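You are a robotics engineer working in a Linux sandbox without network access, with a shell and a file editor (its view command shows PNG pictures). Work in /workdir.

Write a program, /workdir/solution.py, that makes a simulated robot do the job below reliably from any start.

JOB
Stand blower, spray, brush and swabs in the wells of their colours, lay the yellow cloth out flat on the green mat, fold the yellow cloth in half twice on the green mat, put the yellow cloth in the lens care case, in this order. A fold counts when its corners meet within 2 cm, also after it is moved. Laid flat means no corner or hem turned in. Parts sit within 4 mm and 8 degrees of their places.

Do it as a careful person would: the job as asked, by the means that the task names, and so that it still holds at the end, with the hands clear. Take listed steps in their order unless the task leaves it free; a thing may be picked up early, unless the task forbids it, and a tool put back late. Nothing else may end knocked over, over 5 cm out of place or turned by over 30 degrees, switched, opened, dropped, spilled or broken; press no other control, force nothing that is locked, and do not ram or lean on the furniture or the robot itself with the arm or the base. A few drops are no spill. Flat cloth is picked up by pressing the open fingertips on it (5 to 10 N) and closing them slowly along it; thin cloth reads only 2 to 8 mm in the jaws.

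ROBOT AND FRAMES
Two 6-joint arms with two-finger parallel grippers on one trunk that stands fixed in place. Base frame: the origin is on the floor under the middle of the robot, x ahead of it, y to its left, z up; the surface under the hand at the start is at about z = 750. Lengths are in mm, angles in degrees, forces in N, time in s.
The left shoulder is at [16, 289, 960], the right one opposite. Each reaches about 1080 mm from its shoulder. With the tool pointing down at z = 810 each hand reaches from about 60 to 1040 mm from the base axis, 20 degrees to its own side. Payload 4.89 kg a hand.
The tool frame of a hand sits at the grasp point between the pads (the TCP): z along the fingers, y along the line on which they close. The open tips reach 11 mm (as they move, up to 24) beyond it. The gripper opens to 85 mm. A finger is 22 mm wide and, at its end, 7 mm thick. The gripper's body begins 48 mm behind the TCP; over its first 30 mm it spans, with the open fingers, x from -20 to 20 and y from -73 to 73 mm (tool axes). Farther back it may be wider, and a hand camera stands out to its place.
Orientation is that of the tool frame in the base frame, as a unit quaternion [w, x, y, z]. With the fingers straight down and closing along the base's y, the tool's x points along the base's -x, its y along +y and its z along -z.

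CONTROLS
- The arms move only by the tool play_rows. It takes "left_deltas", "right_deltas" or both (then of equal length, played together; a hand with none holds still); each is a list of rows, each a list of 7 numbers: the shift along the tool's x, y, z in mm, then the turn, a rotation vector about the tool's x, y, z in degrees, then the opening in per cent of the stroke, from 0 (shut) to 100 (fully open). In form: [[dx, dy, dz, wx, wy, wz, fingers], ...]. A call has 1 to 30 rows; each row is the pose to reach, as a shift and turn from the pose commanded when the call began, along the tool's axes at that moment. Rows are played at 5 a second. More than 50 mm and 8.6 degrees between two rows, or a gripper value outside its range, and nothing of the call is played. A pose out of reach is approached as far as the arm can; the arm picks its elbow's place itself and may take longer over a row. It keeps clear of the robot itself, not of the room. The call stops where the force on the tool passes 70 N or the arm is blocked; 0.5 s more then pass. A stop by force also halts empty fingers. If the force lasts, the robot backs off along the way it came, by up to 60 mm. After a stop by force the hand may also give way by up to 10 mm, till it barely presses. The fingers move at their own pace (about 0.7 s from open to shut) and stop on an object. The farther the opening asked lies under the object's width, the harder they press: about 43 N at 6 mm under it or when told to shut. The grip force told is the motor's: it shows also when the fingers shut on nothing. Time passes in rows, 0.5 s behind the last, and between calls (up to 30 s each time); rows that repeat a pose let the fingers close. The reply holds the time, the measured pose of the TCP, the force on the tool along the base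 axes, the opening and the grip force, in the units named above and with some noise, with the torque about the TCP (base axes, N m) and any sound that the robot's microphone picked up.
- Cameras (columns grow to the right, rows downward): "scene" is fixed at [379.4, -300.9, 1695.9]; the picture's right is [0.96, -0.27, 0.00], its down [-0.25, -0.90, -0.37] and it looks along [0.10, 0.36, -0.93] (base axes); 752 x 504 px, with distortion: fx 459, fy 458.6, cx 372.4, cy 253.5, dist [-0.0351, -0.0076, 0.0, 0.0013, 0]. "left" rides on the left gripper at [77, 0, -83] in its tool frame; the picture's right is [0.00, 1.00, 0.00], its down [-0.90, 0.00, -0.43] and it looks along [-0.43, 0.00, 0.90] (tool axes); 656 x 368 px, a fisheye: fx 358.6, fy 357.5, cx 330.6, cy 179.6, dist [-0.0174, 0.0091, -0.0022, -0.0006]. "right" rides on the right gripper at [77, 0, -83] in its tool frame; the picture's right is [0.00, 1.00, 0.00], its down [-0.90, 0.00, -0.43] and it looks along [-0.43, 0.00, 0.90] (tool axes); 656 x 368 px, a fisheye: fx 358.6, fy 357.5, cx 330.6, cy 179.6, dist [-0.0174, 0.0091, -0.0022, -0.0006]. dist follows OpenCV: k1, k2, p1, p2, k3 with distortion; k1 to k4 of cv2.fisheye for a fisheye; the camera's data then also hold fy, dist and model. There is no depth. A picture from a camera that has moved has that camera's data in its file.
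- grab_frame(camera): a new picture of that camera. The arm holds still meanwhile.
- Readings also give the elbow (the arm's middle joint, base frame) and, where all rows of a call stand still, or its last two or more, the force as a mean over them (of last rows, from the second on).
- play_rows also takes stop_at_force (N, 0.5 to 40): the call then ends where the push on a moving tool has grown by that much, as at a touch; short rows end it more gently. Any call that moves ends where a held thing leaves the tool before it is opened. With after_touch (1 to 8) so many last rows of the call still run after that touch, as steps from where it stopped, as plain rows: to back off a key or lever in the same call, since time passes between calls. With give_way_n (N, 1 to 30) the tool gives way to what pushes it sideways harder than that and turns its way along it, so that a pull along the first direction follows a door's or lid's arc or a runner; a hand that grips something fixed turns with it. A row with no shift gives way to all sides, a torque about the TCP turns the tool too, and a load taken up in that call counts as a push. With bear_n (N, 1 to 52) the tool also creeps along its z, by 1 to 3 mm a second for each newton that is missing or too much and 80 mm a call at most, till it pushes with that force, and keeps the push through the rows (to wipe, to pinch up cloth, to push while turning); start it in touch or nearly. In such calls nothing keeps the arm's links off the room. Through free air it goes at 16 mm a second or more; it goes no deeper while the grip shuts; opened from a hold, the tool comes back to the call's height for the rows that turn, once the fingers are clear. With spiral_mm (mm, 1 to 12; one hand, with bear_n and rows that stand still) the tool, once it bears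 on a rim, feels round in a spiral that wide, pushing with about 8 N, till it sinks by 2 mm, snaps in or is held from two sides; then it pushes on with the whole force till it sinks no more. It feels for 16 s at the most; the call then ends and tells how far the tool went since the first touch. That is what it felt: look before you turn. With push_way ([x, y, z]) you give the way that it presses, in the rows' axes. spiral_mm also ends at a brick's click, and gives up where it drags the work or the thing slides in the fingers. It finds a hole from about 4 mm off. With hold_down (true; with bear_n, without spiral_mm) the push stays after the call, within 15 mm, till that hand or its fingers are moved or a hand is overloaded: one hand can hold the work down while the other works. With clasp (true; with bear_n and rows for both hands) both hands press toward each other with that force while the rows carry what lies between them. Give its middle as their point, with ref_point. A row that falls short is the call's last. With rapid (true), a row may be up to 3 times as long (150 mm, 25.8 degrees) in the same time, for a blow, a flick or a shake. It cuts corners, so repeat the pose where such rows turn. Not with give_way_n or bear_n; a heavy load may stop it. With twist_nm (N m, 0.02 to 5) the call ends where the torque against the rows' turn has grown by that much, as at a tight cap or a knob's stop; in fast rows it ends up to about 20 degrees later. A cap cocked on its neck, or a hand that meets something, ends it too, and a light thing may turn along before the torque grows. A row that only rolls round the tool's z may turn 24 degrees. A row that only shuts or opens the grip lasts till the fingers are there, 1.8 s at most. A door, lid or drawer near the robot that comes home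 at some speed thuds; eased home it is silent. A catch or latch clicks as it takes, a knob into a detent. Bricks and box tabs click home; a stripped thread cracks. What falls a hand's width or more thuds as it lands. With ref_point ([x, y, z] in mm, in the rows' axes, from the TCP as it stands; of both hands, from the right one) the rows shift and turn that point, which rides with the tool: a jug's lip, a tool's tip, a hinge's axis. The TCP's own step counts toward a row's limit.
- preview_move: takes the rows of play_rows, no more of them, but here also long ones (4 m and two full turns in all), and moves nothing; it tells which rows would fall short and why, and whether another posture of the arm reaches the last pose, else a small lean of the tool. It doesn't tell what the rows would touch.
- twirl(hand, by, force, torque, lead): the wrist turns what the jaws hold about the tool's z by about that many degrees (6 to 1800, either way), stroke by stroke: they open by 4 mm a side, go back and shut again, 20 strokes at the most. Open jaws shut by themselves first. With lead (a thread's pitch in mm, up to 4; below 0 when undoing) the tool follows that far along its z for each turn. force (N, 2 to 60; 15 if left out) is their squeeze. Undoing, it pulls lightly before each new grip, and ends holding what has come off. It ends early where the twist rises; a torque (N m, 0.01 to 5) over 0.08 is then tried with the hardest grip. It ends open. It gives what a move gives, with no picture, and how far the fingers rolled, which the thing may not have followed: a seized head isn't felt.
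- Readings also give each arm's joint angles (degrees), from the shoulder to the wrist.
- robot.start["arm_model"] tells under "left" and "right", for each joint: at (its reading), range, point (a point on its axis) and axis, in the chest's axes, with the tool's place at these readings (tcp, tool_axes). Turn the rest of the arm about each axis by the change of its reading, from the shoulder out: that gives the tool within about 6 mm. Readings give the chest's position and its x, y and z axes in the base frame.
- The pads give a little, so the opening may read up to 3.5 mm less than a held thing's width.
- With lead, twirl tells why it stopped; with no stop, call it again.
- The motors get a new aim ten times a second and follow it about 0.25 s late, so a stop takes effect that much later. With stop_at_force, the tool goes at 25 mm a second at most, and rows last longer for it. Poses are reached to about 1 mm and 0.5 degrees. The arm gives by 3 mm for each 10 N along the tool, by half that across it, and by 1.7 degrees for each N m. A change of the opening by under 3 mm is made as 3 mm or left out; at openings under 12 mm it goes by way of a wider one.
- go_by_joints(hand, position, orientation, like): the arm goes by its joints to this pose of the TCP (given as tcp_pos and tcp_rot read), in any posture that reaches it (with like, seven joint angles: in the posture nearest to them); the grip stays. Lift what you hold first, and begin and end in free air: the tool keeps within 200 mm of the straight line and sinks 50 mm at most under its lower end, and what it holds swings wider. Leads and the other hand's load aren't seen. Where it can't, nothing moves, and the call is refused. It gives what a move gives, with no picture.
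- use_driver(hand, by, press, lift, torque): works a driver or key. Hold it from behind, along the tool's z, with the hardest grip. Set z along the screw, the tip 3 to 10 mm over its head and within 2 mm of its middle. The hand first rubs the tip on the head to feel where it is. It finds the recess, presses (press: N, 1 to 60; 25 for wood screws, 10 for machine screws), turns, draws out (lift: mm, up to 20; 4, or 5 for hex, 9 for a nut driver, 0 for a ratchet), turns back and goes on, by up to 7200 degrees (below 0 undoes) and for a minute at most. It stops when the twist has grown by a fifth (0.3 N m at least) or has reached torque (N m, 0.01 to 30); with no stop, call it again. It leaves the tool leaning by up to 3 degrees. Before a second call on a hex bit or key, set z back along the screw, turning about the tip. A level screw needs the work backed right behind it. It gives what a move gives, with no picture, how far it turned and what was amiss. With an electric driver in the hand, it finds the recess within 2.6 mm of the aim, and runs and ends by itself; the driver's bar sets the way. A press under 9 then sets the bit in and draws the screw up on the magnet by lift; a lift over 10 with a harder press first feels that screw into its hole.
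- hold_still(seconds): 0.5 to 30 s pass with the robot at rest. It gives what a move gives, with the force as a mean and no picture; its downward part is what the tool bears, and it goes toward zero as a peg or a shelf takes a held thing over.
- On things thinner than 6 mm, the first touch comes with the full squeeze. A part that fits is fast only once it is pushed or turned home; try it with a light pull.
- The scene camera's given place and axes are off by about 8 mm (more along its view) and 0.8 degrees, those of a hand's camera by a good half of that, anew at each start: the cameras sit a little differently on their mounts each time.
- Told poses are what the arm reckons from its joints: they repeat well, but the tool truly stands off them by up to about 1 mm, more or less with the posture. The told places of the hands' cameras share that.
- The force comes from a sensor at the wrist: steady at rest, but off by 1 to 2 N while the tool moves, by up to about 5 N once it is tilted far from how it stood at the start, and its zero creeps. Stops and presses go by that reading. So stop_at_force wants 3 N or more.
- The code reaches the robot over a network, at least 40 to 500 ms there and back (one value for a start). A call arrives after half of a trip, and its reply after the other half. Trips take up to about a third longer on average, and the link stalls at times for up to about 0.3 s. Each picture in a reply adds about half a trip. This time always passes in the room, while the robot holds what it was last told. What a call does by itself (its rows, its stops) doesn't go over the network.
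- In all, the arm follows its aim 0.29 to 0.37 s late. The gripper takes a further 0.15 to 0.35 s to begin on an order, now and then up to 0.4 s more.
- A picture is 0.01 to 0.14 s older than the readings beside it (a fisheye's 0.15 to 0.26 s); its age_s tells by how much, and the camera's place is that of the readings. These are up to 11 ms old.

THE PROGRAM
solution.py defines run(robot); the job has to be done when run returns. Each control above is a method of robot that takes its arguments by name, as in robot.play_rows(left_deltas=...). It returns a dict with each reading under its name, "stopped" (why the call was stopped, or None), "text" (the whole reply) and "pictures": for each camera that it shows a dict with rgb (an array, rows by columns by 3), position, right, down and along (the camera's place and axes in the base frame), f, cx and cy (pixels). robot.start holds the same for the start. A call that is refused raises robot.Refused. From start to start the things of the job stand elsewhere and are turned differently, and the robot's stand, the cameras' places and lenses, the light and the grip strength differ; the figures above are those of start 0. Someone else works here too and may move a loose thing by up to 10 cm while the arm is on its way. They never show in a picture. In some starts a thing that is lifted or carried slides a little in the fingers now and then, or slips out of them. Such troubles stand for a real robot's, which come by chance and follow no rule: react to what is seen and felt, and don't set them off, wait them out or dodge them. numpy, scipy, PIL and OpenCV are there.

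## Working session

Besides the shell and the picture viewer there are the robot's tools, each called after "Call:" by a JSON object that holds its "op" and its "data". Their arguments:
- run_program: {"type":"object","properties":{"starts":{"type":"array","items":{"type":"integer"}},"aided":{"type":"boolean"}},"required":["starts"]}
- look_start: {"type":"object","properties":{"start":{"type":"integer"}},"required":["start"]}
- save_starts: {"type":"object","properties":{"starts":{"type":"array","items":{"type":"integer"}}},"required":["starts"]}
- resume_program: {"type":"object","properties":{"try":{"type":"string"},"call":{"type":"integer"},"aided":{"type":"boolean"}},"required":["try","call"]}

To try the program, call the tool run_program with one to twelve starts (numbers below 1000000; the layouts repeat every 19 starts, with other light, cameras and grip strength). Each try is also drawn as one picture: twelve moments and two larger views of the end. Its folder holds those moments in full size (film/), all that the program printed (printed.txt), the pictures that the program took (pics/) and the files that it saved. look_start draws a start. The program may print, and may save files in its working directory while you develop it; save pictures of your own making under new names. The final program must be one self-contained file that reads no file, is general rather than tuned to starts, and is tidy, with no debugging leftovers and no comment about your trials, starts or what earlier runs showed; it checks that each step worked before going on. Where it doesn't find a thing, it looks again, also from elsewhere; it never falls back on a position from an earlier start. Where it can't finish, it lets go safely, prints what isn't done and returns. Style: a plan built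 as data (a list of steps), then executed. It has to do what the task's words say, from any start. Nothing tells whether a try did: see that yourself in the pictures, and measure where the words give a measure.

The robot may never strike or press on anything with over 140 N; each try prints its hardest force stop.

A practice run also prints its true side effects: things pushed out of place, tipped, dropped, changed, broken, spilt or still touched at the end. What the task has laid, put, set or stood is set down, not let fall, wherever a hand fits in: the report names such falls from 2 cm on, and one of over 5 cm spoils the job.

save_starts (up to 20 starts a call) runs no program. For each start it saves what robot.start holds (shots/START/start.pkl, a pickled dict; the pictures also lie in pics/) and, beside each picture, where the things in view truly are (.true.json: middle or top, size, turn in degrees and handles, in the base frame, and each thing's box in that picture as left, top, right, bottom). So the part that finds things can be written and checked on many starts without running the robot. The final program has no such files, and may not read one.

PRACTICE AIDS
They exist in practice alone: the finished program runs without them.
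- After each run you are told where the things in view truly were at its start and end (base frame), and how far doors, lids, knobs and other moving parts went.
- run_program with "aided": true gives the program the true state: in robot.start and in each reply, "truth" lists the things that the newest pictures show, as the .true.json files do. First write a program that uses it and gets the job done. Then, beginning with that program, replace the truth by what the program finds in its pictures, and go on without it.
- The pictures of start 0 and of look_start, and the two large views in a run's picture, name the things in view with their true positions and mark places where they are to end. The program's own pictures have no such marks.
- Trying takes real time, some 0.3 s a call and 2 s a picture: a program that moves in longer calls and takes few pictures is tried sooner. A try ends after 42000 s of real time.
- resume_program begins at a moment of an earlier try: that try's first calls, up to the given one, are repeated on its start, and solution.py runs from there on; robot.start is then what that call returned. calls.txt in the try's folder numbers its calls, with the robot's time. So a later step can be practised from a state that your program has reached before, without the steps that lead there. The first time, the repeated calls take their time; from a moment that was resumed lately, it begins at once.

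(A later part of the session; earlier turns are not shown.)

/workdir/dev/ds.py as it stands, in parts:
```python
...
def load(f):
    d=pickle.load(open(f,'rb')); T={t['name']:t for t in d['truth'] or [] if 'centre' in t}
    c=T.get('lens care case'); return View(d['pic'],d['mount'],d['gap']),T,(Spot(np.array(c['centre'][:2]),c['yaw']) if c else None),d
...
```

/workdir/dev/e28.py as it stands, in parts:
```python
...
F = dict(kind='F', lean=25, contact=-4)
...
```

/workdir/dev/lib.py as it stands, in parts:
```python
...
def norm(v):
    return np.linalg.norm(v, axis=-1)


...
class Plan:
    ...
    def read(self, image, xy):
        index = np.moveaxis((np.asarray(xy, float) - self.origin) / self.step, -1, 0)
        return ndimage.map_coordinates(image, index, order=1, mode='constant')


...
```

```bash
cd /workdir/runs; cat > /tmp/crop4.py <<'E'
import sys,pickle,cv2,numpy as np
cols=int(sys.argv[1]); x0,x1,y0,y1=map(int,sys.argv[2].split(',')); z=float(sys.argv[3]); ims=[]
for f in sys.argv[4:]:
    im=pickle.load(open(f,'rb'))['pic']['rgb'][:,:,::-1][y0:y1,x0:x1]
    im=cv2.resize(im,None,fx=z,fy=z,interpolation=cv2.INTER_CUBIC)
    cv2.putText(im,f.split('start')[-1][:-4],(4,16),0,.5,(255,255,255),2); ims.append(im)
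while len(ims)%cols: ims.append(ims[0]*0)
cv2.imwrite('/tmp/m.jpg',np.vstack([np.hstack(ims[i:i+cols]) for i in range(0,len(ims),cols)]),[1,88])
E
python3 /tmp/crop4.py 4 150,510,110,368 1.25 041_start172/v162_right.pkl 041_start172/v168_right.pkl 041_start172/v170_right.pkl 041_start172/v174_right.pkl 041_start181/v140_right.pkl 041_start181/v143_right.pkl 041_start181/v148_right.pkl 041_start181/v154_right.pkl 041_start178/v238_right.pkl 041_start178/v241_right.pkl 041_start178/v246_right.pkl 041_start178/v248_right.pkl
```

```text
(no output)
```

View /tmp/m.jpg

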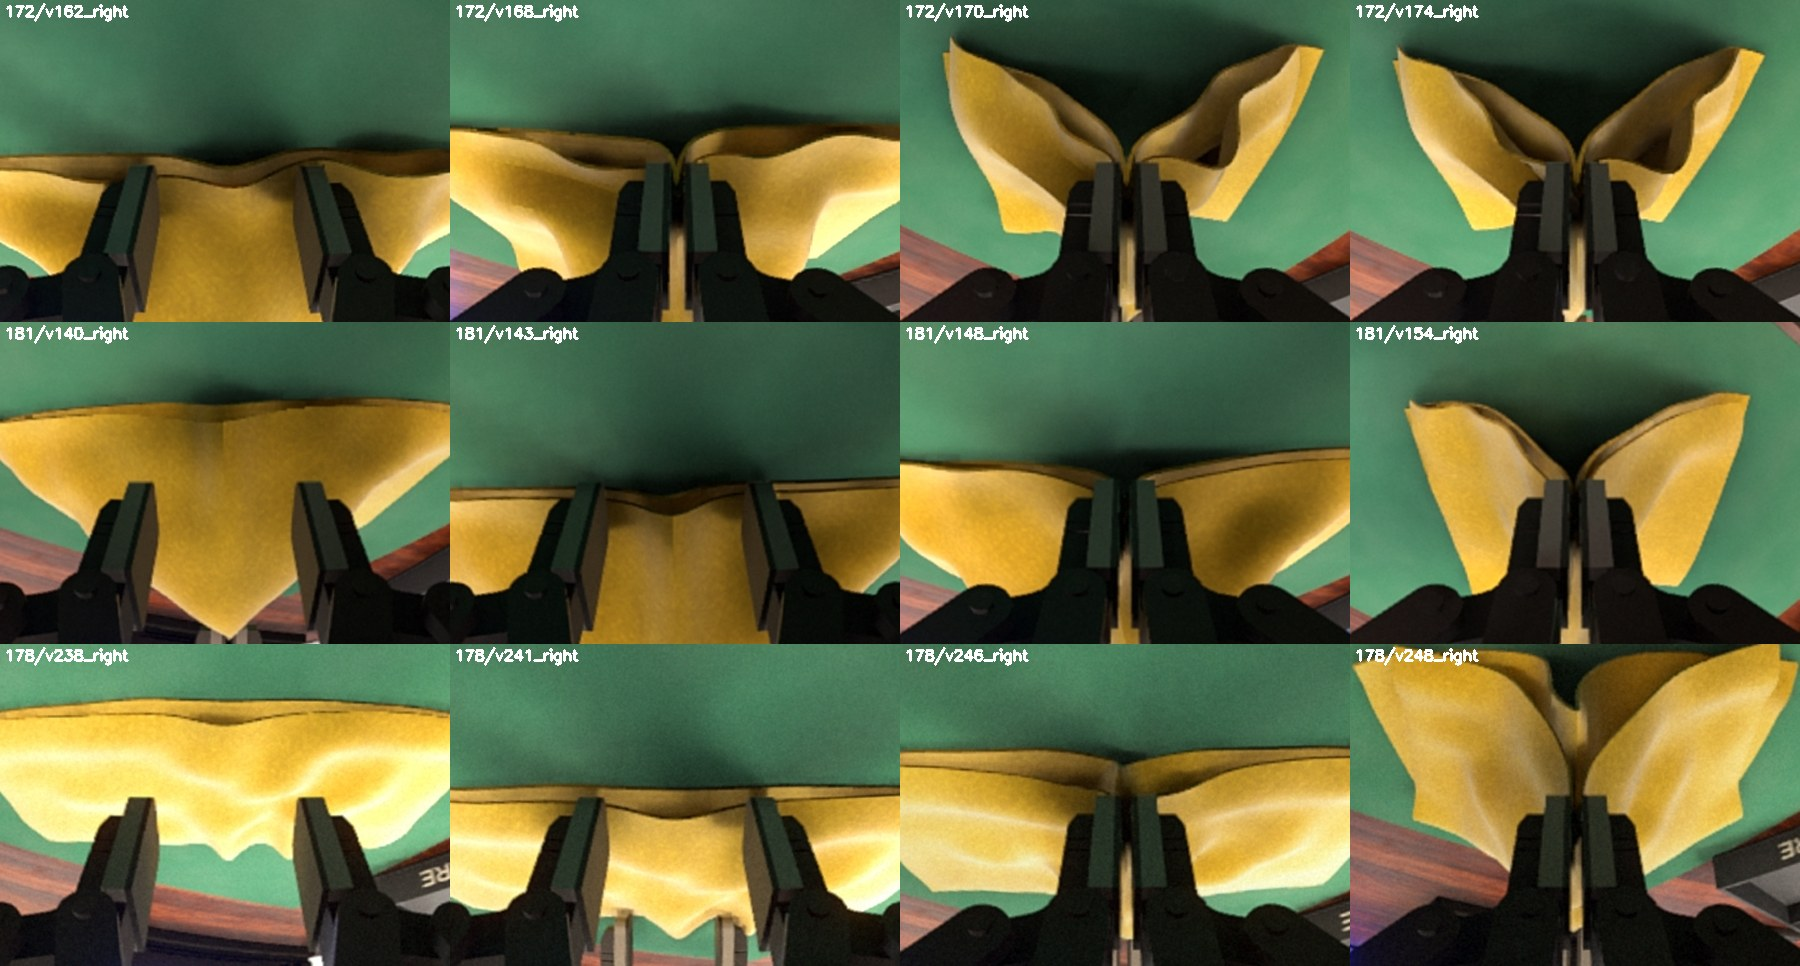

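```bash
cd /workdir/runs; for s in 172 173 181 184; do echo "== $s"; awk '/GAPS fold2/{n++} n>=1' 041_start$s/log.txt | grep -E 'view|SCOOP|CREASE|GAPS|bear_n|stop' | cut -c1-190 | head -24; done
```

```text
== 172
[184 382.9|2682] GAPS fold2 [19, 30, 13, 17, 9, 17] [135.61 120.99] 0.96
[187 389.2|2696] view right
[189 393.2|2707] view right
[192 400.0|2725] view left
[194 404.2|2735] view left
[194 404.2|2735] CREASE [585.5  -3. ] [578.41  -3.45]
[196 408.4|2756] move None {'bear_n': 6} ('left', array([576. ,  -3. , 777.5]), array([0.4, 1.4, 6.7]), 31.6)
[197 409.9|2768] move None {'bear_n': 6} ('left', array([571.8,  -3.6, 778.2]), array([4.2, 1.5, 6.9]), 19.9)
[198 412.0|2799] move None {'bear_n': 6} ('left', array([546.8,  -5.9, 779.2]), array([-1.9,  0. , 10.3]), 14.8)
[199 414.0|2826] move None {'bear_n': 6} ('left', array([564. ,  -4. , 781.8]), array([2.3, 0.4, 5.3]), 11.2)
[200 415.7|2845] move None {'bear_n': 6} ('left', array([556.7,  -4.4, 780.9]), array([3. , 0.4, 2.9]), 2.4)
[201 417.0|2859] SCOOP 1.9 [549.47  -5.28 756.27]
[202 417.0|2861] view left
[207 424.7|2899] view left
[208 424.7|2901] view right
[211 431.9|2919] view left
[211 431.9|2919] CREASE [571.46  -7.75] [565.76  -7.89]
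[213 436.2|2939] move None {'bear_n': 6} ('left', array([561. ,  -8.3, 777.7]), array([ 1.4, -2. ,  6.6]), 31.9)
[214 437.6|2956] move None {'bear_n': 6} ('left', array([556.5,  -7.5, 778.3]), array([ 4. , -0.3,  4.2]), 20.4)
[215 439.8|2982] move None {'bear_n': 6} ('left', array([532.9,  -9.6, 779. ]), array([-1.5,  0.6, 10.5]), 14.4)
[216 441.9|3004] move None {'bear_n': 6} ('left', array([548. ,  -8. , 779.6]), array([ 0.6, -0.6,  2.4]), 11.2)
[217 442.9|3018] move None {'bear_n': 6} ('left', array([543.8,  -7.9, 779.8]), array([ 2.4, -0.1,  5. ]), 3.1)
[218 444.2|3033] SCOOP 2.9 [534.77  -8.65 756.47]
[219 444.2|3036] view left
== 173
[187 463.2|3186] GAPS fold2 [15, 11, 9, 11, 14, 4] [131.29 127.04] 0.95
[190 470.8|3200] view right
[192 475.6|3210] view right
[195 483.5|3224] view left
[197 488.7|3236] view left
[197 488.7|3236] CREASE [633.98  45.37] [628.09  45.53]
[199 494.1|3266] move None {'bear_n': 6} ('left', array([625.1,  46.4, 778.1]), array([-0.8,  2.9,  5. ]), 32.0)
[200 495.9|3286] move None {'bear_n': 6} ('left', array([621.5,  45.7, 778.6]), array([4.6, 0.6, 5.2]), 20.4)
[201 498.3|3320] move None {'bear_n': 6} ('left', array([596. ,  45.4, 782.2]), array([-5.2,  0.4, 13.3]), 12.4)
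[202 499.4|3338] move stopped in row 1 (left hand): the held thing left the tool; the commanded pose is now the measured one {'bear_n': 6} ('left', array([595.3,  45.3, 783.1]), array([-1.5,
[202 499.4|3338] SCOOP 12.0 [599.1   46.29 756.87]
[203 499.4|3346] view left
[208 510.2|3425] view left
[209 510.2|3428] view right
[212 519.2|3454] view left
[212 519.2|3454] CREASE [629.5   44.73] [623.5   44.87]
[214 524.8|3482] move None {'bear_n': 6} ('left', array([619.1,  44.8, 778.1]), array([0.8, 0.9, 7.7]), 32.0)
[215 526.7|3504] move None {'bear_n': 6} ('left', array([615. ,  44.7, 778.8]), array([3. , 0.8, 3.6]), 20.4)
[216 529.8|3550] move None {'bear_n': 6} ('left', array([591.3,  45.1, 779.4]), array([-1.6, -0.8,  8.6]), 14.0)
[217 532.3|3578] move None {'bear_n': 6} ('left', array([606.6,  45.8, 780.7]), array([ 1.9, -0.1,  5.4]), 11.6)
[218 534.8|3606] move None {'bear_n': 6} ('left', array([601.6,  45.6, 780.4]), array([3.8, 0. , 4.7]), 3.6)
[219 536.4|3628] SCOOP 3.6 [592.51  45.59 756.87]
[220 536.4|3634] view left
[222 540.7|3680] view left
== 181
[164 346.8|2419] GAPS fold2 [12, 15, 10, 13, 9, 7] [133.   129.98] 0.96
[167 353.5|2436] view right
[169 357.5|2447] view right
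[172 364.7|2465] view left
[174 369.2|2477] view left
[174 369.2|2477] CREASE [683.64  -5.01] [678.64  -5.01]
[176 373.6|2496] move None {'bear_n': 6} ('left', array([675.8,  -4.5, 777.9]), array([0.7, 0. , 6.1]), 32.0)
[177 375.1|2508] move None {'bear_n': 6} ('left', array([671.8,  -4.8, 778.3]), array([3.6, 2. , 5.9]), 20.5)
[178 377.2|2537] move None {'bear_n': 6} ('left', array([647.4,  -5.6, 779.9]), array([-3.5,  0.2, 11.9]), 14.0)
[179 379.3|2561] move None {'bear_n': 6} ('left', array([662.8,  -4.6, 779.8]), array([ 2. , -0.7,  3.3]), 11.2)
[180 381.0|2584] move None {'bear_n': 6} ('left', array([658.7,  -4.7, 779.8]), array([2.4, 0.5, 4.7]), 4.0)
[181 382.3|2601] SCOOP 3.6 [649.64  -5.01 756.67]
[182 382.3|2605] view left
[184 386.0|2645] view left
[184 386.0|2645] GAPS hang [19, 15, 15, 12, 13, 8] 3.6
[186 390.5|2687] view left
[187 390.5|2691] view scene
[191 400.0|2773] view left
[191 400.0|2773] GAPS laid [14, 13, 14, 11, 8, 6] [-0.1  0.1  0.1] 3.6 13.04 -90
[196 407.8|2824] view left
[196 407.8|2825] GAPS tray [14, 13, 13, 11, 8, 6] [134.84 129.9 ] 0.98
== 184
[169 386.6|2687] GAPS fold2 [8, 13, 15, 10, 9, 5] [132.   130.86] 0.95
[172 393.7|2702] view right
[174 398.1|2712] view right
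[177 405.7|2729] view left
[179 410.5|2740] view left
[179 410.5|2740] CREASE [683.17  48.57] [678.17  48.57]
[181 415.3|2764] move None {'bear_n': 6} ('left', array([675.5,  49.5, 777.5]), array([0.6, 2.6, 6.2]), 32.5)
[182 416.9|2779] move None {'bear_n': 6} ('left', array([671.3,  48.3, 778. ]), array([4.1, 0.8, 4.7]), 20.0)
[183 419.8|2818] move None {'bear_n': 6} ('left', array([648. ,  48.7, 776. ]), array([1.2, 1.1, 6.4]), 14.8)
[184 422.1|2843] move None {'bear_n': 6} ('left', array([663.7,  48.3, 778.8]), array([1.2, 0. , 2.8]), 12.0)
[185 423.9|2865] move None {'bear_n': 6} ('left', array([657.6,  48.7, 778.9]), array([1.4, 0.9, 3.8]), 2.1)
[186 425.3|2880] SCOOP 2.1 [649.17  48.57 756.27]
[187 425.3|2883] view left
[192 434.5|2930] view left
[193 434.5|2932] view right
[196 443.0|2952] view left
[196 443.0|2952] CREASE [674.18  49.71] [669.18  49.67]
[198 447.8|2974] move None {'bear_n': 6} ('left', array([664.1,  49.9, 777.2]), array([0.3, 2. , 6. ]), 32.5)
[199 449.5|2991] move None {'bear_n': 6} ('left', array([660.4,  49.4, 778. ]), array([4.8, 1.3, 4.2]), 20.0)
[200 452.3|3029] move None {'bear_n': 6} ('left', array([636.6,  48.4, 778.4]), array([ 1.1, -1.7,  9.6]), 15.1)
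[201 454.6|3057] move None {'bear_n': 6} ('left', array([650.9,  50. , 779.3]), array([1.8, 1.2, 2.9]), 11.7)
[202 456.4|3079] move None {'bear_n': 6} ('left', array([646.7,  50.1, 779. ]), array([3.7, 0.7, 3.9]), 2.3)
[203 457.8|3094] SCOOP 2.3 [638.18  49.45 755.97]
[204 457.8|3098] view left
```

```bash
cd /workdir/runs; python3 /tmp/crop4.py 4 150,510,90,368 1.25 041_start172/v194_left.pkl 041_start172/v202_left.pkl 041_start172/v219_left.pkl 041_start173/v203_left.pkl  041_start173/v220_left.pkl 041_start173/v222_left.pkl 041_start181/v182_left.pkl 041_start181/v184_left.pkl 041_start184/v179_left.pkl 041_start184/v187_left.pkl 041_start184/v204_left.pkl 041_start181/v174_left.pkl; for f in 038_start*; do grep -E 'SCOOP|GAPS (fold2|hang |tray)' $f/log.txt | cut -c1-100 | sed "s/^/${f#038_start} /"; done
```

```text
190 [180 399.9|2364] GAPS fold2 [24, 11, 16, 33, 39, 6] [142.86 125.2 ] 0.92
190 [197 437.4|2545] SCOOP 3.5 [552.28  42.14 756.57]
190 [200 441.1|2591] GAPS hang [19, 19, 15, 19, 24, 12] 3.5
190 [212 463.7|2820] GAPS tray [16, 8, 8, 18, 21, 3] [140.25 129.5 ] 0.95
190 [228 492.7|2964] GAPS tray [15, 8, 9, 18, 21, 3] [140.71 129.85] 0.95
191 [207 503.7|3012] GAPS fold2 [16, 30, 8, 17, 11, 23] [139.7  127.94] 0.93
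191 [224 545.9|3250] SCOOP 2.0 [553.29  -3.23 756.87]
191 [241 579.3|3479] SCOOP 2.4 [544.07  -5.91 756.77]
191 [256 611.5|3685] SCOOP 11.6 [532.53  -6.84 756.47]
191 [273 645.0|3914] SCOOP 3.2 [520.    -8.74 756.37]
191 [276 649.4|3984] GAPS hang [14, 37, 17, 29, 21, 27] 3.2
191 [288 672.2|4277] GAPS tray [15, 31, 7, 18, 14, 27] [132.81 145.41] 0.91
191 [304 705.9|4439] GAPS tray [14, 31, 7, 19, 13, 27] [132.69 145.77] 0.91
193 [292 614.5|3250] GAPS fold2 [25, 26, 18, 11, 25, 20] [142.72 125.12] 0.93
193 [309 649.3|3424] SCOOP 2.3 [706.18  45.89 756.37]
193 [326 677.0|3615] SCOOP 3.6 [690.67  44.72 756.27]
193 [329 680.6|3668] GAPS hang [24, 22, 25, 12, 35, 26] 3.6
193 [343 702.5|3915] GAPS tray [21, 21, 11, 9, 21, 17] [129.83 145.41] 0.93
193 [361 734.3|4069] GAPS tray [21, 22, 12, 10, 21, 17] [130.71 145.93] 0.93
195 [346 787.7|5168] GAPS fold2 [5, 9, 12, 9, 13, 16] [133.98 125.33] 0.97
195 [363 826.0|5345] SCOOP 4.0 [648.56  50.91 756.67]
195 [366 830.0|5418] GAPS hang [3, 22, 32, 21, 32, 51] 4.0
196 [213 511.3|2671] GAPS fold2 [17, 8, 3, 9, 17, 7] [129.   130.61] 0.97
196 [230 553.2|2919] SCOOP 3.9 [695.98  -1.09 756.17]
196 [233 557.4|2968] GAPS hang [23, 20, 9, 9, 22, 15] 3.9
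196 [245 579.6|3166] GAPS tray [11, 6, 3, 8, 11, 4] [134.13 133.86] 0.96
196 [261 613.0|3306] GAPS tray [11, 6, 4, 8, 10, 3] [134.61 133.55] 0.96
199 [249 606.7|3223] GAPS fold2 [24, 34, 17, 17, 22, 22] [143.36 126.62] 0.93
199 [266 646.1|3422] SCOOP 2.3 [657.46  45.45 756.47]
199 [283 679.3|3658] SCOOP 2.6 [644.7   42.91 756.27]
199 [300 713.9|3943] SCOOP 3.6 [647.23  42.37 756.37]
199 [303 718.1|4007] GAPS hang [22, 43, 25, 45, 41, 30] 3.6
199 [315 743.6|4304] GAPS tray [18, 30, 14, 18, 25, 27] [148.69 137.54] 0.86
199 [331 774.1|4433] GAPS tray [18, 29, 15, 18, 25, 26] [148.93 137.7 ] 0.86
200 [219 472.8|2827] GAPS fold2 [16, 8, 3, 9, 17, 9] [132.77 126.98] 0.98
200 [236 508.9|3024] SCOOP 4.5 [649.77   0.92 755.67]
200 [239 512.6|3074] GAPS hang [21, 21, 18, 5, 24, 21] 4.5
200 [251 540.7|3397] GAPS tray [28, 26, 11, 4, 18, 15] [133.62 142.96] 0.92
200 [255 545.6|3412] GAPS tray [28, 26, 11, 4, 18, 15] [133.56 143.1 ] 0.92
201 [254 592.9|3253] GAPS fold2 [22, 14, 3, 19, 21, 12] [135.64 125.52] 0.95
201 [271 632.8|3460] SCOOP 4.8 [556.37  42.8  756.77]
201 [274 637.0|3511] GAPS hang [31, 15, 8, 43, 38, 12] 4.8
201 [287 672.1|3914] GAPS tray [17, 11, 7, 10, 15, 7] [133.28 136.56] 0.95
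201 [303 703.4|4054] GAPS tray [16, 11, 7, 9, 14, 8] [133.78 136.89] 0.95
204 [219 454.4|2698] GAPS fold2 [17, 103, 100, 118, 115, 19] [172.82 154.46] 0.74
206 [246 531.0|3238] GAPS fold2 [20, 34, 7, 16, 22, 37] [143.65 126.37] 0.92
206 [263 566.6|3415] SCOOP 2.4 [710.83  -0.77 755.67]
206 [280 596.2|3609] SCOOP 3.2 [697.45  -3.55 755.47]
206 [283 599.7|3660] GAPS hang [21, 28, 21, 21, 31, 30] 3.2
206 [295 622.0|3912] GAPS tray [19, 24, 12, 14, 23, 25] [146.94 132.9 ] 0.9
206 [299 626.9|3924] GAPS tray [19, 24, 12, 14, 23, 25] [146.82 132.68] 0.9
```

View /tmp/m.jpg

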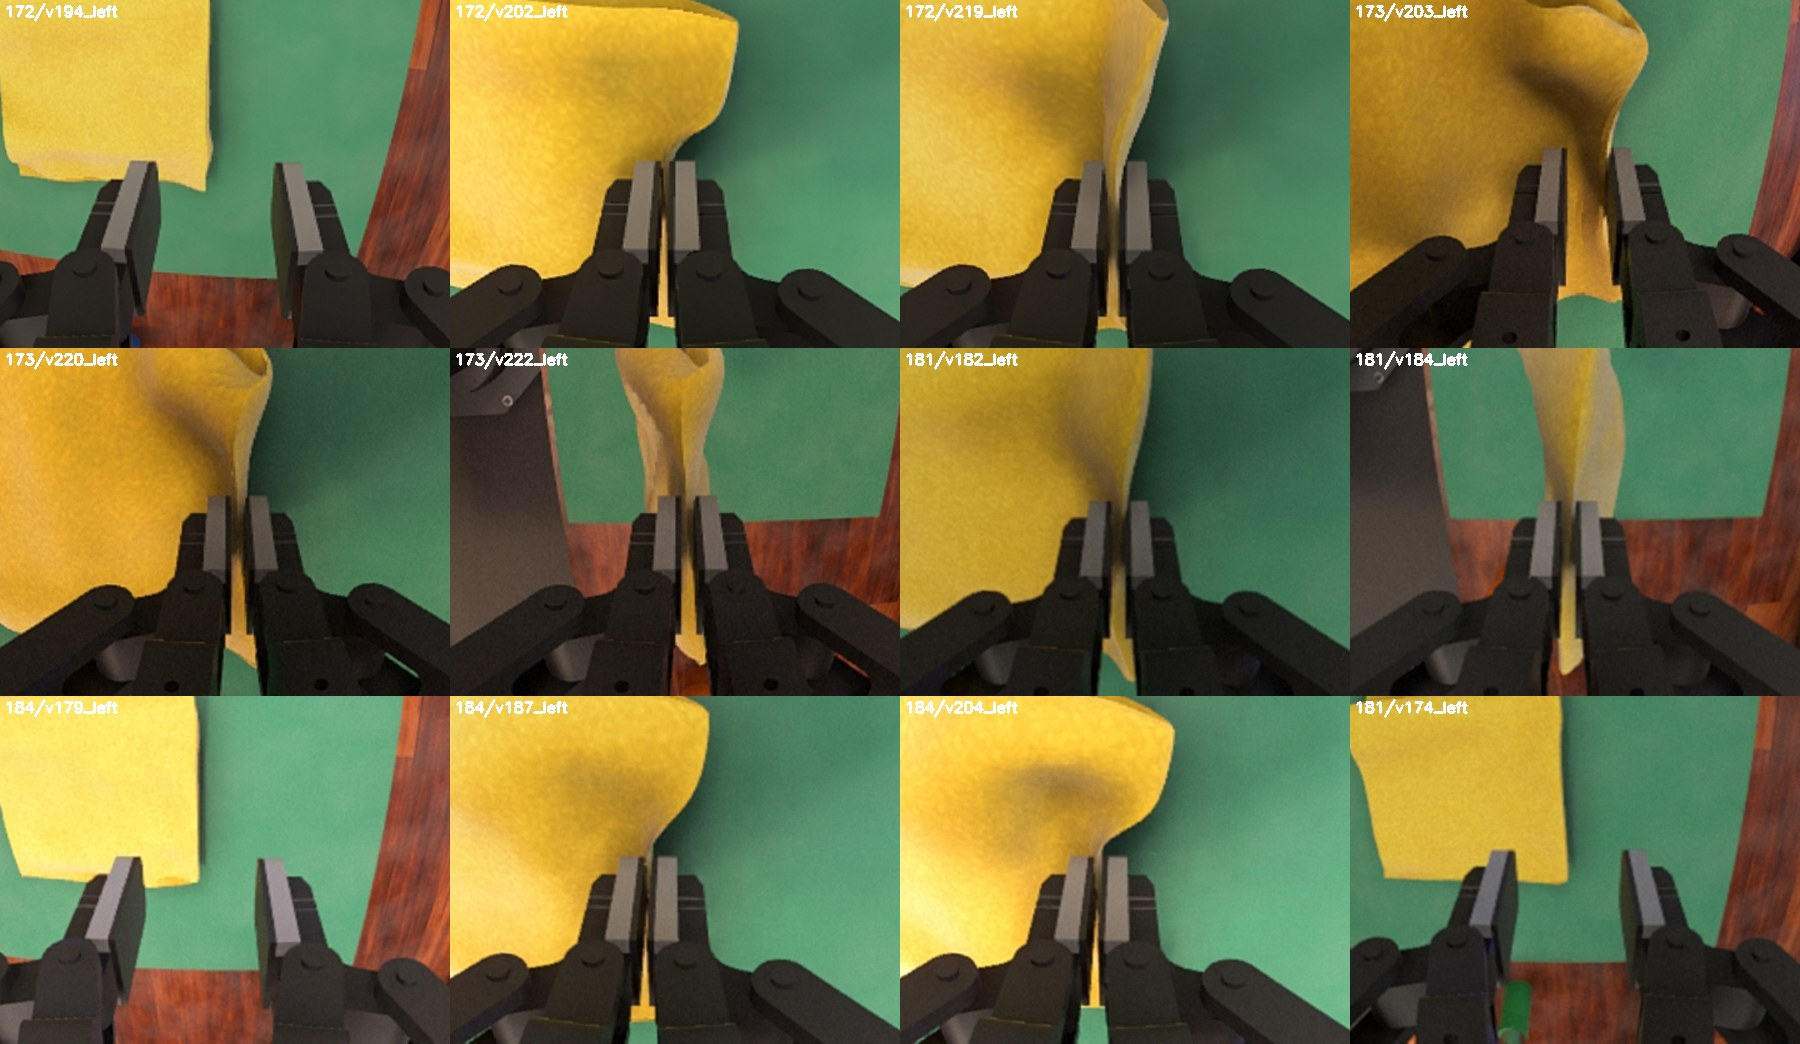

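```bash
cd /workdir/runs; for t in "175 72" "179 58" "186 96"; do set -- $t; echo "== $1"; grep -n -B7 -A3 -E "^\[$2 .*move stop" 041_start$1/log.txt | cut -c1-330; done
```

```text
== 175
87-[69 187.1|1282] view left
88-[70 187.1|1284] view right
89-[70 187.1|1284] TRUE seen [[626, 220, 761], [383, 204, 753], [400, -42, 753], [630, -24, 754]] open 1.0 top 767.0 sides [244.0, 247.0, 231.0, 244.0]
90-[70 187.1|1284] outline area 1.0 [514.51  89.13] [252.45 249.25] 3.85 [([399, -43], 91, 1.2, 1), ([632, -23], 97, 1.7, 2), ([632, 220], 89, 1.0, 6), ([381, 203], 92, 1.0, 1)]
91-[70 187.1|1284] DRAW left [381.3  203.44] [-18.3    9.15]
92-[70 187.1|1284] DRAW right [399.83 -43.05] [-28.  14.]
93-[71 191.1|1296] move None {} ('left', array([398.1, 177.4, 782.4]), array([0.4, 0.6, 0.2]), 24.4) ('right', array([412.9, -13.6, 782.2]), array([0.2, 0.1, 0.5]), 23.9)
94:[72 193.9|1321] move stopped in row 6 (left hand): the force on the tool passed its limit at 84 N (the readings are from after the stop); the commanded pose is now the measured one {'bear_n': 7} ('left', array([397.5, 177.1, 777.3]), array([0.3, 0.9, 0.2]), 34.0) ('right', array([412.9, -13.2, 777.6]), array([ 0.3, -1. ,  3.7
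95-[72 193.9|1321] MISHAP stopped in row 6 (left hand): the force on the tool passed its limit at 84 N (the readings are from after the stop); the commanded pose is now the measured one
96-[73 195.7|1338] move None {} ('left', array([397.8, 177. , 777.8]), array([0.4, 0.7, 0.2]), 64.8)
97-[74 197.4|1352] move None {} ('left', array([397.7, 177. , 817. ]), array([ 0.4,  0.4, -0.7]), 64.8)
== 179
66-[55 146.7|815] view left
67-[56 146.7|818] view right
68-[56 146.7|818] TRUE seen [[378, 173, 753], [399, -66, 753], [628, -48, 753], [568, 133, 753]] open 0.94 top 767.0 sides [240.0, 230.0, 191.0, 194.0]
69-[56 146.7|818] outline area 0.95 [507.34  60.09] [251.2 244.9] 4.1 [([398, -68], 97, 0.3, 2), ([630, -49], 97, 1.9, 2), ([628, 126], 133, 2.0, 60), ([562, 184], 138, 3.3, 51), ([375, 171], 92, 1.0, 3)]
70-[56 146.7|818] DRAW left [375.33 171.04] [-14.33  -4.04]
71-[56 146.7|818] DRAW right [398.15 -68.61] [-28.   -10.39]
72-[57 151.1|829] move None {} ('left', array([390.1, 142.4, 783.3]), array([-0.3, -0.1, -0.1]), 24.3) ('right', array([410.8, -38.9, 782.3]), array([ 0.3, -0.3,  0.5]), 24.0)
73:[58 154.3|853] move stopped in row 6 (left hand): the force on the tool passed its limit at 85 N (the readings are from after the stop); the commanded pose is now the measured one {'bear_n': 7} ('left', array([389.4, 142.3, 777.7]), array([-0.3, -0.4,  1.7]), 25.3) ('right', array([410.9, -39.5, 777.4]), array([-3.7, -0.1,  7
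74-[58 154.3|853] MISHAP stopped in row 6 (left hand): the force on the tool passed its limit at 85 N (the readings are from after the stop); the commanded pose is now the measured one
75-[59 157.6|881] move None {} ('left', array([389.4, 142.5, 777.8]), array([-0.2,  0.3, -0.3]), 56.0)
76-[60 159.2|891] move None {} ('left', array([389.4, 142.5, 817. ]), array([ 0.1, -0.2,  0.2]), 56.0)
== 186
120-[93 234.2|1803] view right
121-[93 234.2|1803] TRUE seen [[373, -128, 753], [616, -116, 759], [621, 108, 753], [376, 118, 753]] open 0.94 top 781.0 sides [243.0, 224.0, 245.0, 246.0]
122-[93 234.2|1803] outline area 0.95 [496.4   -5.61] [248.13 246.2 ] -0.84 [([373, -126], 90, 0.7, 1), ([620, -121], 82, 0.7, 6), ([623, 105], 79, 1.7, 4), ([377, 119], 91, 0.6, 1)]
123-[93 234.2|1803] DRAW left [377.4  119.22] [-14.4   -0.22]
124-[93 234.2|1803] DRAW right [ 373.01 -127.  ] [-14.  -0.]
125-[94 237.4|1811] move None {} ('left', array([390. ,  89.9, 782.7]), array([-0.1,  0.4,  0.7]), 24.0) ('right', array([387.8, -98.4, 782.5]), array([ 0.4, -0.1,  0.4]), 23.6)
126-[95 239.4|1824] move None {'bear_n': 7} ('left', array([389.5,  90.2, 777.8]), array([0.1, 0.3, 1.3]), 24.0) ('right', array([387.9, -98.1, 777.6]), array([-18.2,  -5.5,  57. ]), 24.0)
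127:[96 240.3|1833] move stopped in row 2 (right hand): the force on the tool passed its limit at 76 N (the readings are from after the stop); the commanded pose is now the measured one {'bear_n': 7} ('left', array([389.1,  90.5, 777.8]), array([-1. ,  0.3,  1.7]), 24.4) ('right', array([387.6, -97.7, 778. ]), array([ 0.6, -0.2,
128-[96 240.3|1833] MISHAP stopped in row 2 (right hand): the force on the tool passed its limit at 76 N (the readings are from after the stop); the commanded pose is now the measured one
129-[97 241.9|1844] move None {} ('left', array([389.1,  90.3, 778. ]), array([-0.2,  0.6,  0.5]), 54.4)
130-[98 243.4|1854] move None {} ('left', array([389.5,  90.2, 818.3]), array([-0.1,  0.6,  0.1]), 54.4)
```

```bash
cd /workdir/runs; for d in 041_start*; do echo "${d#041_start}: $(awk '/STATE flat0/{exit} /TRUE seen/{for(i=1;i<=NF;i++) if($i=="open") printf "%s ", $(i+1)} /TAUT /{printf "S "} /DRAW left/{printf "D "} /DAB/{printf "d "} /MISHAP/{printf "M! "} /NOT FLAT/{printf "NF "}' $d/log.txt) $(grep -m1 'STATE flat' $d/log.txt)"; done; sed -n '/^Corner/,$p' /workdir/dev/src/20_vision.py
```

```text
171: 0.39 0.45 M! 0.25 0.25 S 0.78 S 0.94 D 0.99  [102 256.6|1664] STATE flat0
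172: 0.4 0.56 S 0.9 S 0.94 d 0.95 S 0.95 D 1.0  [104 229.2|1435] STATE flat0
173: 0.33 0.32 S 0.65 0.66 S 0.83 S 0.95 0.9 S 0.95 D NF 0.99  [135 344.5|2222] STATE flat0
175: 0.35 0.38 S 0.84 S 0.95 S 1.0 D M! 1.0 D 0.99  [88 222.8|1500] STATE flat0
176: 0.38 0.47 S 0.74 S 0.96 D 1.0 d 1.0  [84 196.1|1172] STATE flat0
178: 0.35 0.38 S 0.92 D 0.99 d 0.97 D 0.97 S 0.95 d 0.97 S NF 0.95 0.95 d 0.96 S 0.96 D 1.0 D 1.0 S 0.96 D 1.0 0.53 0.46 0.49 0.3  [178 382.6|2296] STATE flat1
179: 0.37 0.44 S 0.94 D M! 0.95 D 0.99 S 0.95 d 0.95 S 0.96 D NF 1.0  [115 292.6|1710] STATE flat0
181: 0.38 0.53 S 0.98 D 1.0 D 1.0 S 0.96 D 1.0  [81 186.2|1134] STATE flat0
183: 0.34 0.36 S 0.75 S 0.93 S 0.96 D 1.0  [77 185.5|1302] STATE flat0
184: 0.34 0.39 M! 0.29 0.29 S 0.45 S 0.96 D 0.99  [117 275.4|1760] STATE flat0
186: 0.39 0.41 S 0.84 S 0.72 S 0.91 S 0.94 D 0.94 D M! 0.94 S NF 0.91 0.91 S 0.97 D 1.0 0.52  [141 329.6|2462] STATE flat1
188: 0.43 0.51 S 0.94 D 0.94 D 0.96 S 0.98 d d 1.0 S 0.95 D NF 0.99  [123 281.5|1639] STATE flat0
Corner = namedtuple('Corner', 'tip inward angle rise index')
# outline: anticlockwise from above; middle, size, angle: the smallest rectangle round it.
Cloth = namedtuple('Cloth', 'outline corners area middle size angle')


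def cross(a, b):
    return a[..., 0] * b[..., 1] - a[..., 1] * b[..., 0]


def area_of(outline):
    return cross(outline, np.roll(outline, -1, axis=0)).sum() / 2


def line_through(points):
    """A point and the direction of the best line through points."""
    middle = points.mean(axis=0)
    way = np.linalg.svd(points - middle, full_matrices=False)[2][0]
    return middle, way * np.sign(way @ (points[-1] - points[0]))


def meeting(a, b):
    return a[0] + a[1] * cross(b[0] - a[0], b[1]) / cross(a[1], b[1])


def yellow_patch(plan):
    yellow = ndimage.binary_opening(is_colour(cv2.GaussianBlur(plan.rgb, (0, 0), 0.8), 'yellow'), np.ones((3, 3)))
    return ndimage.binary_fill_holes(largest_patch(yellow & plan.seen))


def outline_of(plan, patch):
    contours, _ = cv2.findContours(patch.astype(np.uint8), cv2.RETR_EXTERNAL, cv2.CHAIN_APPROX_NONE)
    points = ndimage.gaussian_filter1d(plan.place(contours[0][:, 0]), 1.5, axis=0, mode='wrap')
    points = points if area_of(points) > 0 else points[::-1]
    points = np.vstack([points, points[:1]])
    along = np.concatenate([[0], np.cumsum(norm(np.diff(points, axis=0)))])
    return np.column_stack([np.interp(np.arange(0, along[-1], SPACING), along, c) for c in points.T])


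def corners_of(outline, rises):
    """The pointed places of an outline."""
    before, after = outline - np.roll(outline, 9, axis=0), np.roll(outline, -9, axis=0) - outline
    turns = np.degrees(np.arctan2(cross(before, after), (before * after).sum(axis=1)))
    rises = ndimage.uniform_filter1d(rises, 31, mode='wrap')
    corners = []
    for index in np.flatnonzero((turns > 35) & (turns == ndimage.maximum_filter1d(turns, 15, mode='wrap'))):
        one, two = (line_through(outline.take(index + way * np.arange(2, 17), axis=0, mode='wrap')) for way in (1, -1))
        angle = wrap(heading(two[1]) - heading(one[1]), 180)
        if 20 < angle < 150:
            tip = meeting(one, two)
            tip = tip if norm(tip - outline[index]) < 5 else outline[index]
            corners.append(Corner(tip, heading(one[1]) + angle / 2, angle, rises[index], index))
    return corners


def find_cloth(views, near, level=MAT_Z, whole=True, half=300):
    """The cloth as far as the views agree on it; with `whole`, None unless each shows all of it."""
    plans = [Plan(view, near, half, level + 2) for view in views]
    patches = [yellow_patch(plan) for plan in plans]
    if whole and any((patch & ~ndimage.binary_erosion(plan.seen, iterations=3)).any() for plan, patch in zip(plans, patches)):
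        return None
    common = largest_patch(np.all(patches, axis=0))
    if common.sum() < 3000:
        return None
    outline = outline_of(plans[0], common)
    rises = plans[0].read(ndimage.distance_transform_edt(np.any(patches, axis=0)), outline) - 1
    middle, size, angle = cv2.minAreaRect(outline.astype(np.float32))
    size = size[::-1] if abs(wrap(angle, 0, 180)) > 45 else size
    return Cloth(outline, corners_of(outline, rises), common.sum(), np.array(middle), np.array(size), wrap(angle, 0, 90))


def corner_near(cloth, xy, within):
    corners = [c for c in (cloth.corners if cloth else []) if norm(c.tip - xy) < within]
    return min(corners, key=lambda c: norm(c.tip - xy), default=None)


def is_flat(cloth, allowance):
    """Four square corners, a full side apart, round the full area: no corner or hem is turned in."""
    tips = np.array([c.tip for c in cloth.corners if abs(c.angle - 90) < 13 + allowance]).reshape(-1, 2)
    return (len(tips) == 4 and np.abs(norm(tips - np.roll(tips, 1, axis=0)) - CLOTH_SIDE).max() < 7 + allowance
            and cloth.area > CLOTH_SIDE * (CLOTH_SIDE - 4 - allowance))
```

```bash
cd /workdir/runs; grep -H 'passed its limit' 02[4-9]_*/log.txt 03*_start*/log.txt 04*_start*/log.txt | grep ' move ' | sed -E 's/the force on the tool passed its limit//; s/\(the readings.*measured one//' | cut -c1-260; echo; python3 - <<'E'
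import re,glob,numpy as np
rows=[]
for f in sorted(glob.glob('/workdir/runs/0[34][18]_start*/log.txt')+glob.glob('/workdir/runs/02[45]_start*/log.txt')):
    L=open(f).read().split('\n')
    for i,l in enumerate(L):
        if "'bear_n'" in l and ' move ' in l:
            for m in re.finditer(r"\('(left|right)', array\(\[([^\]]*)\]\), array\(\[([^\]]*)\]\), ([\d.]+)\)",l):
                p=[float(x) for x in m[2].split(',')]; F=[float(x) for x in m[3].split(',')]
                if np.linalg.norm(F)>20: print(f.split('/')[-2],l[:20],m[1],p,F,m[4], l[l.index('{'):l.index('}')+1])
E
```

```text
041_start175/log.txt:[72 193.9|1321] move stopped in row 6 (left hand):  at 84 N  {'bear_n': 7} ('left', array([397.5, 177.1, 777.3]), array([0.3, 0.9, 0.2]), 34.0) ('right', array([412.9, -13.2, 777.6]), array([ 0.3, -1. ,  3.7]), 23.9)
041_start179/log.txt:[58 154.3|853] move stopped in row 6 (left hand):  at 85 N  {'bear_n': 7} ('left', array([389.4, 142.3, 777.7]), array([-0.3, -0.4,  1.7]), 25.3) ('right', array([410.9, -39.5, 777.4]), array([-3.7, -0.1,  7.8]), 24.0)
041_start186/log.txt:[96 240.3|1833] move stopped in row 2 (right hand):  at 76 N  {'bear_n': 7} ('left', array([389.1,  90.5, 777.8]), array([-1. ,  0.3,  1.7]), 24.4) ('right', array([387.6, -97.7, 778. ]), array([ 0.6, -0.2,  0.8]), 23.6)

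024_start154 [194 452.0|2455] mov left [474.0, 150.7, 777.2] [-6.4, 0.3, 25.8] 2.4 {'bear_n': 7}
024_start159 [219 533.2|3210] mov right [443.6, -86.8, 777.3] [-7.4, -3.9, 27.1] 2.4 {'bear_n': 7}
024_start162 [242 526.6|2661] mov right [533.8, -129.9, 777.4] [-9.3, -1.5, 29.8] 2.3 {'bear_n': 7}
038_start190 [141 316.0|1493] mov left [544.9, 148.3, 777.4] [-13.1, 3.3, 38.7] 2.9 {'bear_n': 7}
038_start192 [269 557.6|3357] mov left [482.2, 146.6, 777.3] [-18.8, 6.9, 47.1] 2.4 {'bear_n': 7}
038_start192 [283 587.4|3583] mov left [480.8, 154.1, 777.4] [-6.0, 2.7, 24.5] 2.4 {'bear_n': 7}
038_start204 [168 356.2|1867] mov left [414.3, 82.0, 777.6] [-9.6, 3.4, 28.9] 24.1 {'bear_n': 7}
038_start208 [145 359.1|1815] mov left [406.5, 243.5, 777.0] [-25.4, 2.3, 61.7] 24.8 {'bear_n': 7}
041_start172 [84 193.0|1164] move right [424.2, -116.3, 777.2] [-7.3, -1.5, 30.1] 2.4 {'bear_n': 7}
041_start179 [69 176.1|951] move  right [408.9, -38.5, 777.2] [-6.0, -3.1, 23.2] 25.0 {'bear_n': 7}
041_start179 [110 284.3|1665] mov left [409.2, 128.1, 777.2] [-17.0, 5.2, 73.6] 24.3 {'bear_n': 7}
041_start186 [88 226.9|1752] move left [410.9, 88.3, 777.2] [-9.8, 4.2, 36.0] 24.4 {'bear_n': 7}
041_start186 [95 239.4|1824] move right [387.9, -98.1, 777.6] [-18.2, -5.5, 57.0] 24.0 {'bear_n': 7}
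```

```bash
cd /workdir/runs; python3 - <<'E'
import re,glob,numpy as np
rows=[]
for f in sorted(glob.glob('/workdir/runs/0[34][18]_start*/log.txt')+glob.glob('/workdir/runs/02[45]_start*/log.txt')):
    for l in open(f):
        if "{'bear_n': 7}" in l and ' move ' in l:
            ms=list(re.finditer(r"\('(left|right)', array\(\[([^\]]*)\]\), array\(\[([^\]]*)\]\), ([\d.]+)\)",l))
            for m in ms:
                p=[float(x) for x in m[2].split(',')]; F=[float(x) for x in m[3].split(',')]
                rows.append((float(m[4]),p[0],p[2],F[2],len(ms)))
R=np.array(rows)
for lo,hi in ((0,6),(20,28),(30,37),(37,60)):
  for xl,xh in ((0,430),(430,550),(550,900)):
    r=R[(R[:,0]>=lo)&(R[:,0]<hi)&(R[:,1]>=xl)&(R[:,1]<xh)]
    if len(r): print(lo,hi,xl,xh,len(r),np.percentile(r[:,3],[0,10,50,90,100]).round(1), 'z',np.percentile(r[:,2],[10,50,90]).round(1))
E
grep -n 'bear_n' /workdir/dev/src/40_items.py
```

```text
0 6 0 430 54 [-0.3  1.1  6.4 11.5 30.1] z [777.  777.8 778.7]
0 6 430 550 223 [-0.2  1.8  6.9  9.5 47.1] z [777.2 777.7 779.5]
0 6 550 900 389 [-0.4  5.8  6.9  8.5 15. ] z [776.9 777.8 779.4]
20 28 0 430 71 [-1.   1.3  6.2 12.9 73.6] z [776.9 777.4 778. ]
20 28 430 550 85 [ 1.6  3.9  6.5  8.5 14.7] z [776.7 777.5 777.8]
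20 28 550 900 107 [ 1.5  4.   7.1  8.3 16.1] z [776.6 777.3 777.8]
30 37 0 430 61 [-0.2  3.9  6.7  8.1  8.6] z [775.8 776.6 777.5]
30 37 430 550 149 [-0.1  5.2  6.8  7.8  8.5] z [776.1 776.6 778.2]
30 37 550 900 311 [-0.2  6.2  7.   7.8  9.8] z [776.  776.7 777.6]
37 60 0 430 28 [3.7 5.9 6.9 7.9 8.5] z [772.2 772.6 772.8]
37 60 430 550 147 [ 1.4  5.4  6.7  8.  10.3] z [772.4 775.8 777.3]
37 60 550 900 251 [3.7 5.6 6.9 7.8 9.5] z [772.5 775.3 777.8]
307:    rig.go(hand, rig.aim[hand], hold=2, bear_n=9, spiral_mm=5)
462:        rig.go(hand, rig.changed(hand, pos=rig.aim[hand].pos + at(unit(way) * length, 0)), step=4, hold=1, bear_n=3)
```

```bash
cd /workdir/runs; python3 - <<'E'
import re,glob,numpy as np
out=[]
for d in sorted(glob.glob('/workdir/runs/041_start*'))+sorted(glob.glob('/workdir/runs/038_start*')):
    L=open(d+'/log.txt').read().split('\n')
    for i,l in enumerate(L):
        if 'STATE flat0' in l or 'DONE lay' in l: break
        m=re.match(r'\[(\d+) .*TRUE seen (.*) open ([\d.]+) top ([\d.]+) sides (.*)',l)
        if m and float(m[3])>=0.985:
            nxt=[x for x in L[i+2:i+4]]
            acc='ACC' if any('STATE flat' in x or 'DONE lay' in x for x in nxt) else 'rej'
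            o=L[i+1]
            ar=o.split('area ')[1].split()[0]
            cs=eval(o[o.index('[(['):])
            tips=np.array([c[0] for c in cs if abs(c[1]-90)<25]); s=np.linalg.norm(tips-np.roll(tips,1,0),axis=1).round().astype(int).tolist() if len(tips)>1 else []
            print(d[-12:].replace('_start',' '),m[1],acc,m[3],'top',int(float(m[4]))-753,'z',[c[2]-753 for c in eval(m[2])],'true',[int(x) for x in eval(m[5])],'| area',ar,'ang',[c[1] for c in cs],'sides',s)
E
```

```text
041 171 102 ACC 0.99 top 10 z [0, 5, 0, 1] true [242, 244, 240, 243] | area 1.0 ang [96, 86, 88, 91] sides [244, 242, 245, 247]
041 172 104 ACC 1.0 top 6 z [0, 0, 0, 0] true [245, 243, 245, 245] | area 1.0 ang [92, 95, 90, 91] sides [245, 244, 244, 245]
041 173 135 ACC 0.99 top 12 z [0, 0, 0, 12] true [245, 242, 225, 238] | area 1.0 ang [89, 99, 104, 94] sides [247, 247, 228, 244]
041 175 70 rej 1.0 top 14 z [8, 0, 0, 1] true [244, 247, 231, 244] | area 1.0 ang [91, 97, 89, 92] sides [247, 234, 243, 252]
041 175 81 rej 1.0 top 14 z [8, 0, 0, 1] true [245, 246, 232, 244] | area 1.0 ang [91, 95, 87, 94] sides [245, 235, 243, 251]
041 175 88 ACC 0.99 top 11 z [8, 0, 0, 0] true [244, 240, 245, 246] | area 1.0 ang [88, 90, 88, 93] sides [239, 246, 244, 251]
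041 176 76 rej 1.0 top 11 z [2, 11, 0, 0] true [236, 237, 245, 246] | area 1.02 ang [92, 112, 87, 89] sides [246, 243, 239, 247]
041 176 84 ACC 1.0 top 5 z [2, 5, 0, 0] true [243, 243, 245, 246] | area 1.02 ang [94, 91, 88, 89] sides [246, 248, 244, 247]
041 178 63 rej 0.99 top 19 z [0, 0, 0, 11] true [223, 246, 243, 209] | area 0.97 ang [90, 94, 117, 93] sides [245, 246, 338]
041 178 151 rej 1.0 top 13 z [0, 0, 0, 13] true [246, 245, 240, 239] | area 1.0 ang [89, 98, 87, 91] sides [247, 245, 237, 250]
041 178 158 rej 1.0 top 13 z [0, 0, 0, 13] true [245, 245, 240, 240] | area 1.0 ang [90, 98, 87, 91] sides [244, 245, 237, 251]
041 178 178 ACC 1.0 top 8 z [0, 0, 0, 8] true [249, 243, 246, 243] | area 1.01 ang [91, 97, 84, 92] sides [247, 243, 244, 249]
041 179 74 rej 0.99 top 17 z [0, 0, 0, 0] true [247, 246, 199, 207] | area 0.99 ang [92, 88, 140, 136, 89] sides [246, 246, 346]
041 179 115 ACC 1.0 top 6 z [0, 0, 0, 0] true [246, 242, 246, 247] | area 1.01 ang [90, 85, 93, 89] sides [247, 245, 244, 245]
041 181 51 rej 1.0 top 16 z [0, 0, 0, 3] true [244, 244, 233, 244] | area 1.01 ang [94, 88, 93, 87] sides [245, 245, 229, 255]
041 181 58 rej 1.0 top 14 z [0, 0, 0, 3] true [245, 245, 238, 245] | area 1.01 ang [93, 87, 90, 86] sides [245, 246, 236, 255]
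041 181 81 ACC 1.0 top 7 z [0, 0, 0, 0] true [242, 246, 244, 244] | area 1.02 ang [86, 99, 89, 92] sides [245, 244, 245, 245]
041 183 77 ACC 1.0 top 7 z [0, 0, 0, 0] true [246, 246, 246, 247] | area 1.01 ang [93, 87, 89, 87] sides [246, 247, 246, 246]
041 184 117 ACC 0.99 top 6 z [0, 3, 0, 0] true [244, 243, 245, 245] | area 0.99 ang [93, 93, 92, 82] sides [243, 243, 241, 247]
041 186 141 ACC 1.0 top 9 z [0, 9, 0, 0] true [236, 241, 244, 245] | area 1.0 ang [88, 91, 91, 93] sides [242, 245, 240, 246]
041 188 103 rej 1.0 top 16 z [1, -2, 0, 0] true [226, 225, 227, 217] | area 0.99 ang [127, 98, 125, 130, 89] sides [334, 334]
041 188 123 ACC 0.99 top 12 z [0, 0, 0, 0] true [245, 243, 229, 240] | area 1.0 ang [94, 99, 99, 90] sides [246, 244, 228, 248]
038 190 134 ACC 1.0 top 10 z [0, 0, 10, 0] true [247, 241, 239, 246] | area 0.99 ang [89, 84, 90, 88] sides [243, 245, 240, 247]
038 191 152 rej 0.99 top 12 z [0, 0, 0, 12] true [243, 247, 237, 234] | area 1.0 ang [92, 107, 99, 93] sides [246, 240, 234, 242]
038 191 160 ACC 0.99 top 7 z [0, 0, 0, 6] true [243, 247, 243, 239] | area 1.01 ang [90, 93, 101, 95] sides [246, 245, 239, 242]
038 192 149 rej 0.99 top 9 z [4, 0, -2, 0] true [236, 245, 238, 242] | area 0.99 ang [92, 105, 96, 84] sides [236, 245, 237, 244]
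038 192 182 ACC 0.99 top 7 z [3, 0, 0, 1] true [241, 242, 243, 245] | area 1.01 ang [85, 101, 89, 96] sides [245, 242, 245, 245]
038 193 245 ACC 0.99 top 13 z [3, 1, 1, 13] true [242, 238, 240, 244] | area 1.01 ang [91, 102, 97, 102] sides [245, 242, 239, 240]
038 195 176 ACC 0.99 top 7 z [0, 0, 0, 0] true [239, 244, 247, 246] | area 1.0 ang [91, 90, 91, 87] sides [238, 246, 245, 245]
038 196 167 ACC 1.0 top 6 z [0, 5, 0, 0] true [247, 245, 244, 244] | area 1.01 ang [95, 95, 89, 91] sides [245, 244, 244, 244]
038 199 172 rej 0.99 top 9 z [0, 8, 0, 0] true [235, 245, 239, 245] | area 0.99 ang [97, 93, 98, 97] sides [235, 245, 237, 245]
038 199 180 rej 0.99 top 8 z [0, 8, 0, 0] true [240, 245, 238, 245] | area 1.0 ang [91, 94, 96, 97] sides [240, 245, 237, 246]
038 199 202 ACC 1.0 top 6 z [0, 6, 0, 0] true [244, 246, 244, 242] | area 1.01 ang [94, 91, 101, 91] sides [245, 244, 242, 244]
038 200 173 ACC 1.0 top 11 z [0, 0, 3, 0] true [243, 245, 243, 240] | area 1.01 ang [94, 82, 86, 88] sides [244, 249, 243, 245]
038 201 207 ACC 1.0 top 12 z [2, 12, 0, 4] true [239, 236, 244, 247] | area 1.01 ang [95, 87, 84, 101] sides [244, 246, 247, 239]
038 204 173 ACC 0.99 top 6 z [0, 0, 0, 0] true [245, 245, 243, 245] | area 1.01 ang [87, 85, 87, 90] sides [244, 246, 247, 246]
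038 206 170 rej 1.0 top 13 z [6, 0, 0, 0] true [245, 246, 243, 230] | area 1.01 ang [92, 100, 90, 90] sides [246, 244, 227, 252]
038 206 178 rej 1.0 top 12 z [6, 0, 0, 0] true [245, 245, 242, 233] | area 1.01 ang [94, 98, 87, 93] sides [244, 244, 231, 252]
038 206 200 ACC 1.0 top 6 z [3, 0, 0, 0] true [243, 241, 244, 246] | area 1.01 ang [90, 96, 88, 94] sides [240, 244, 244, 249]
```

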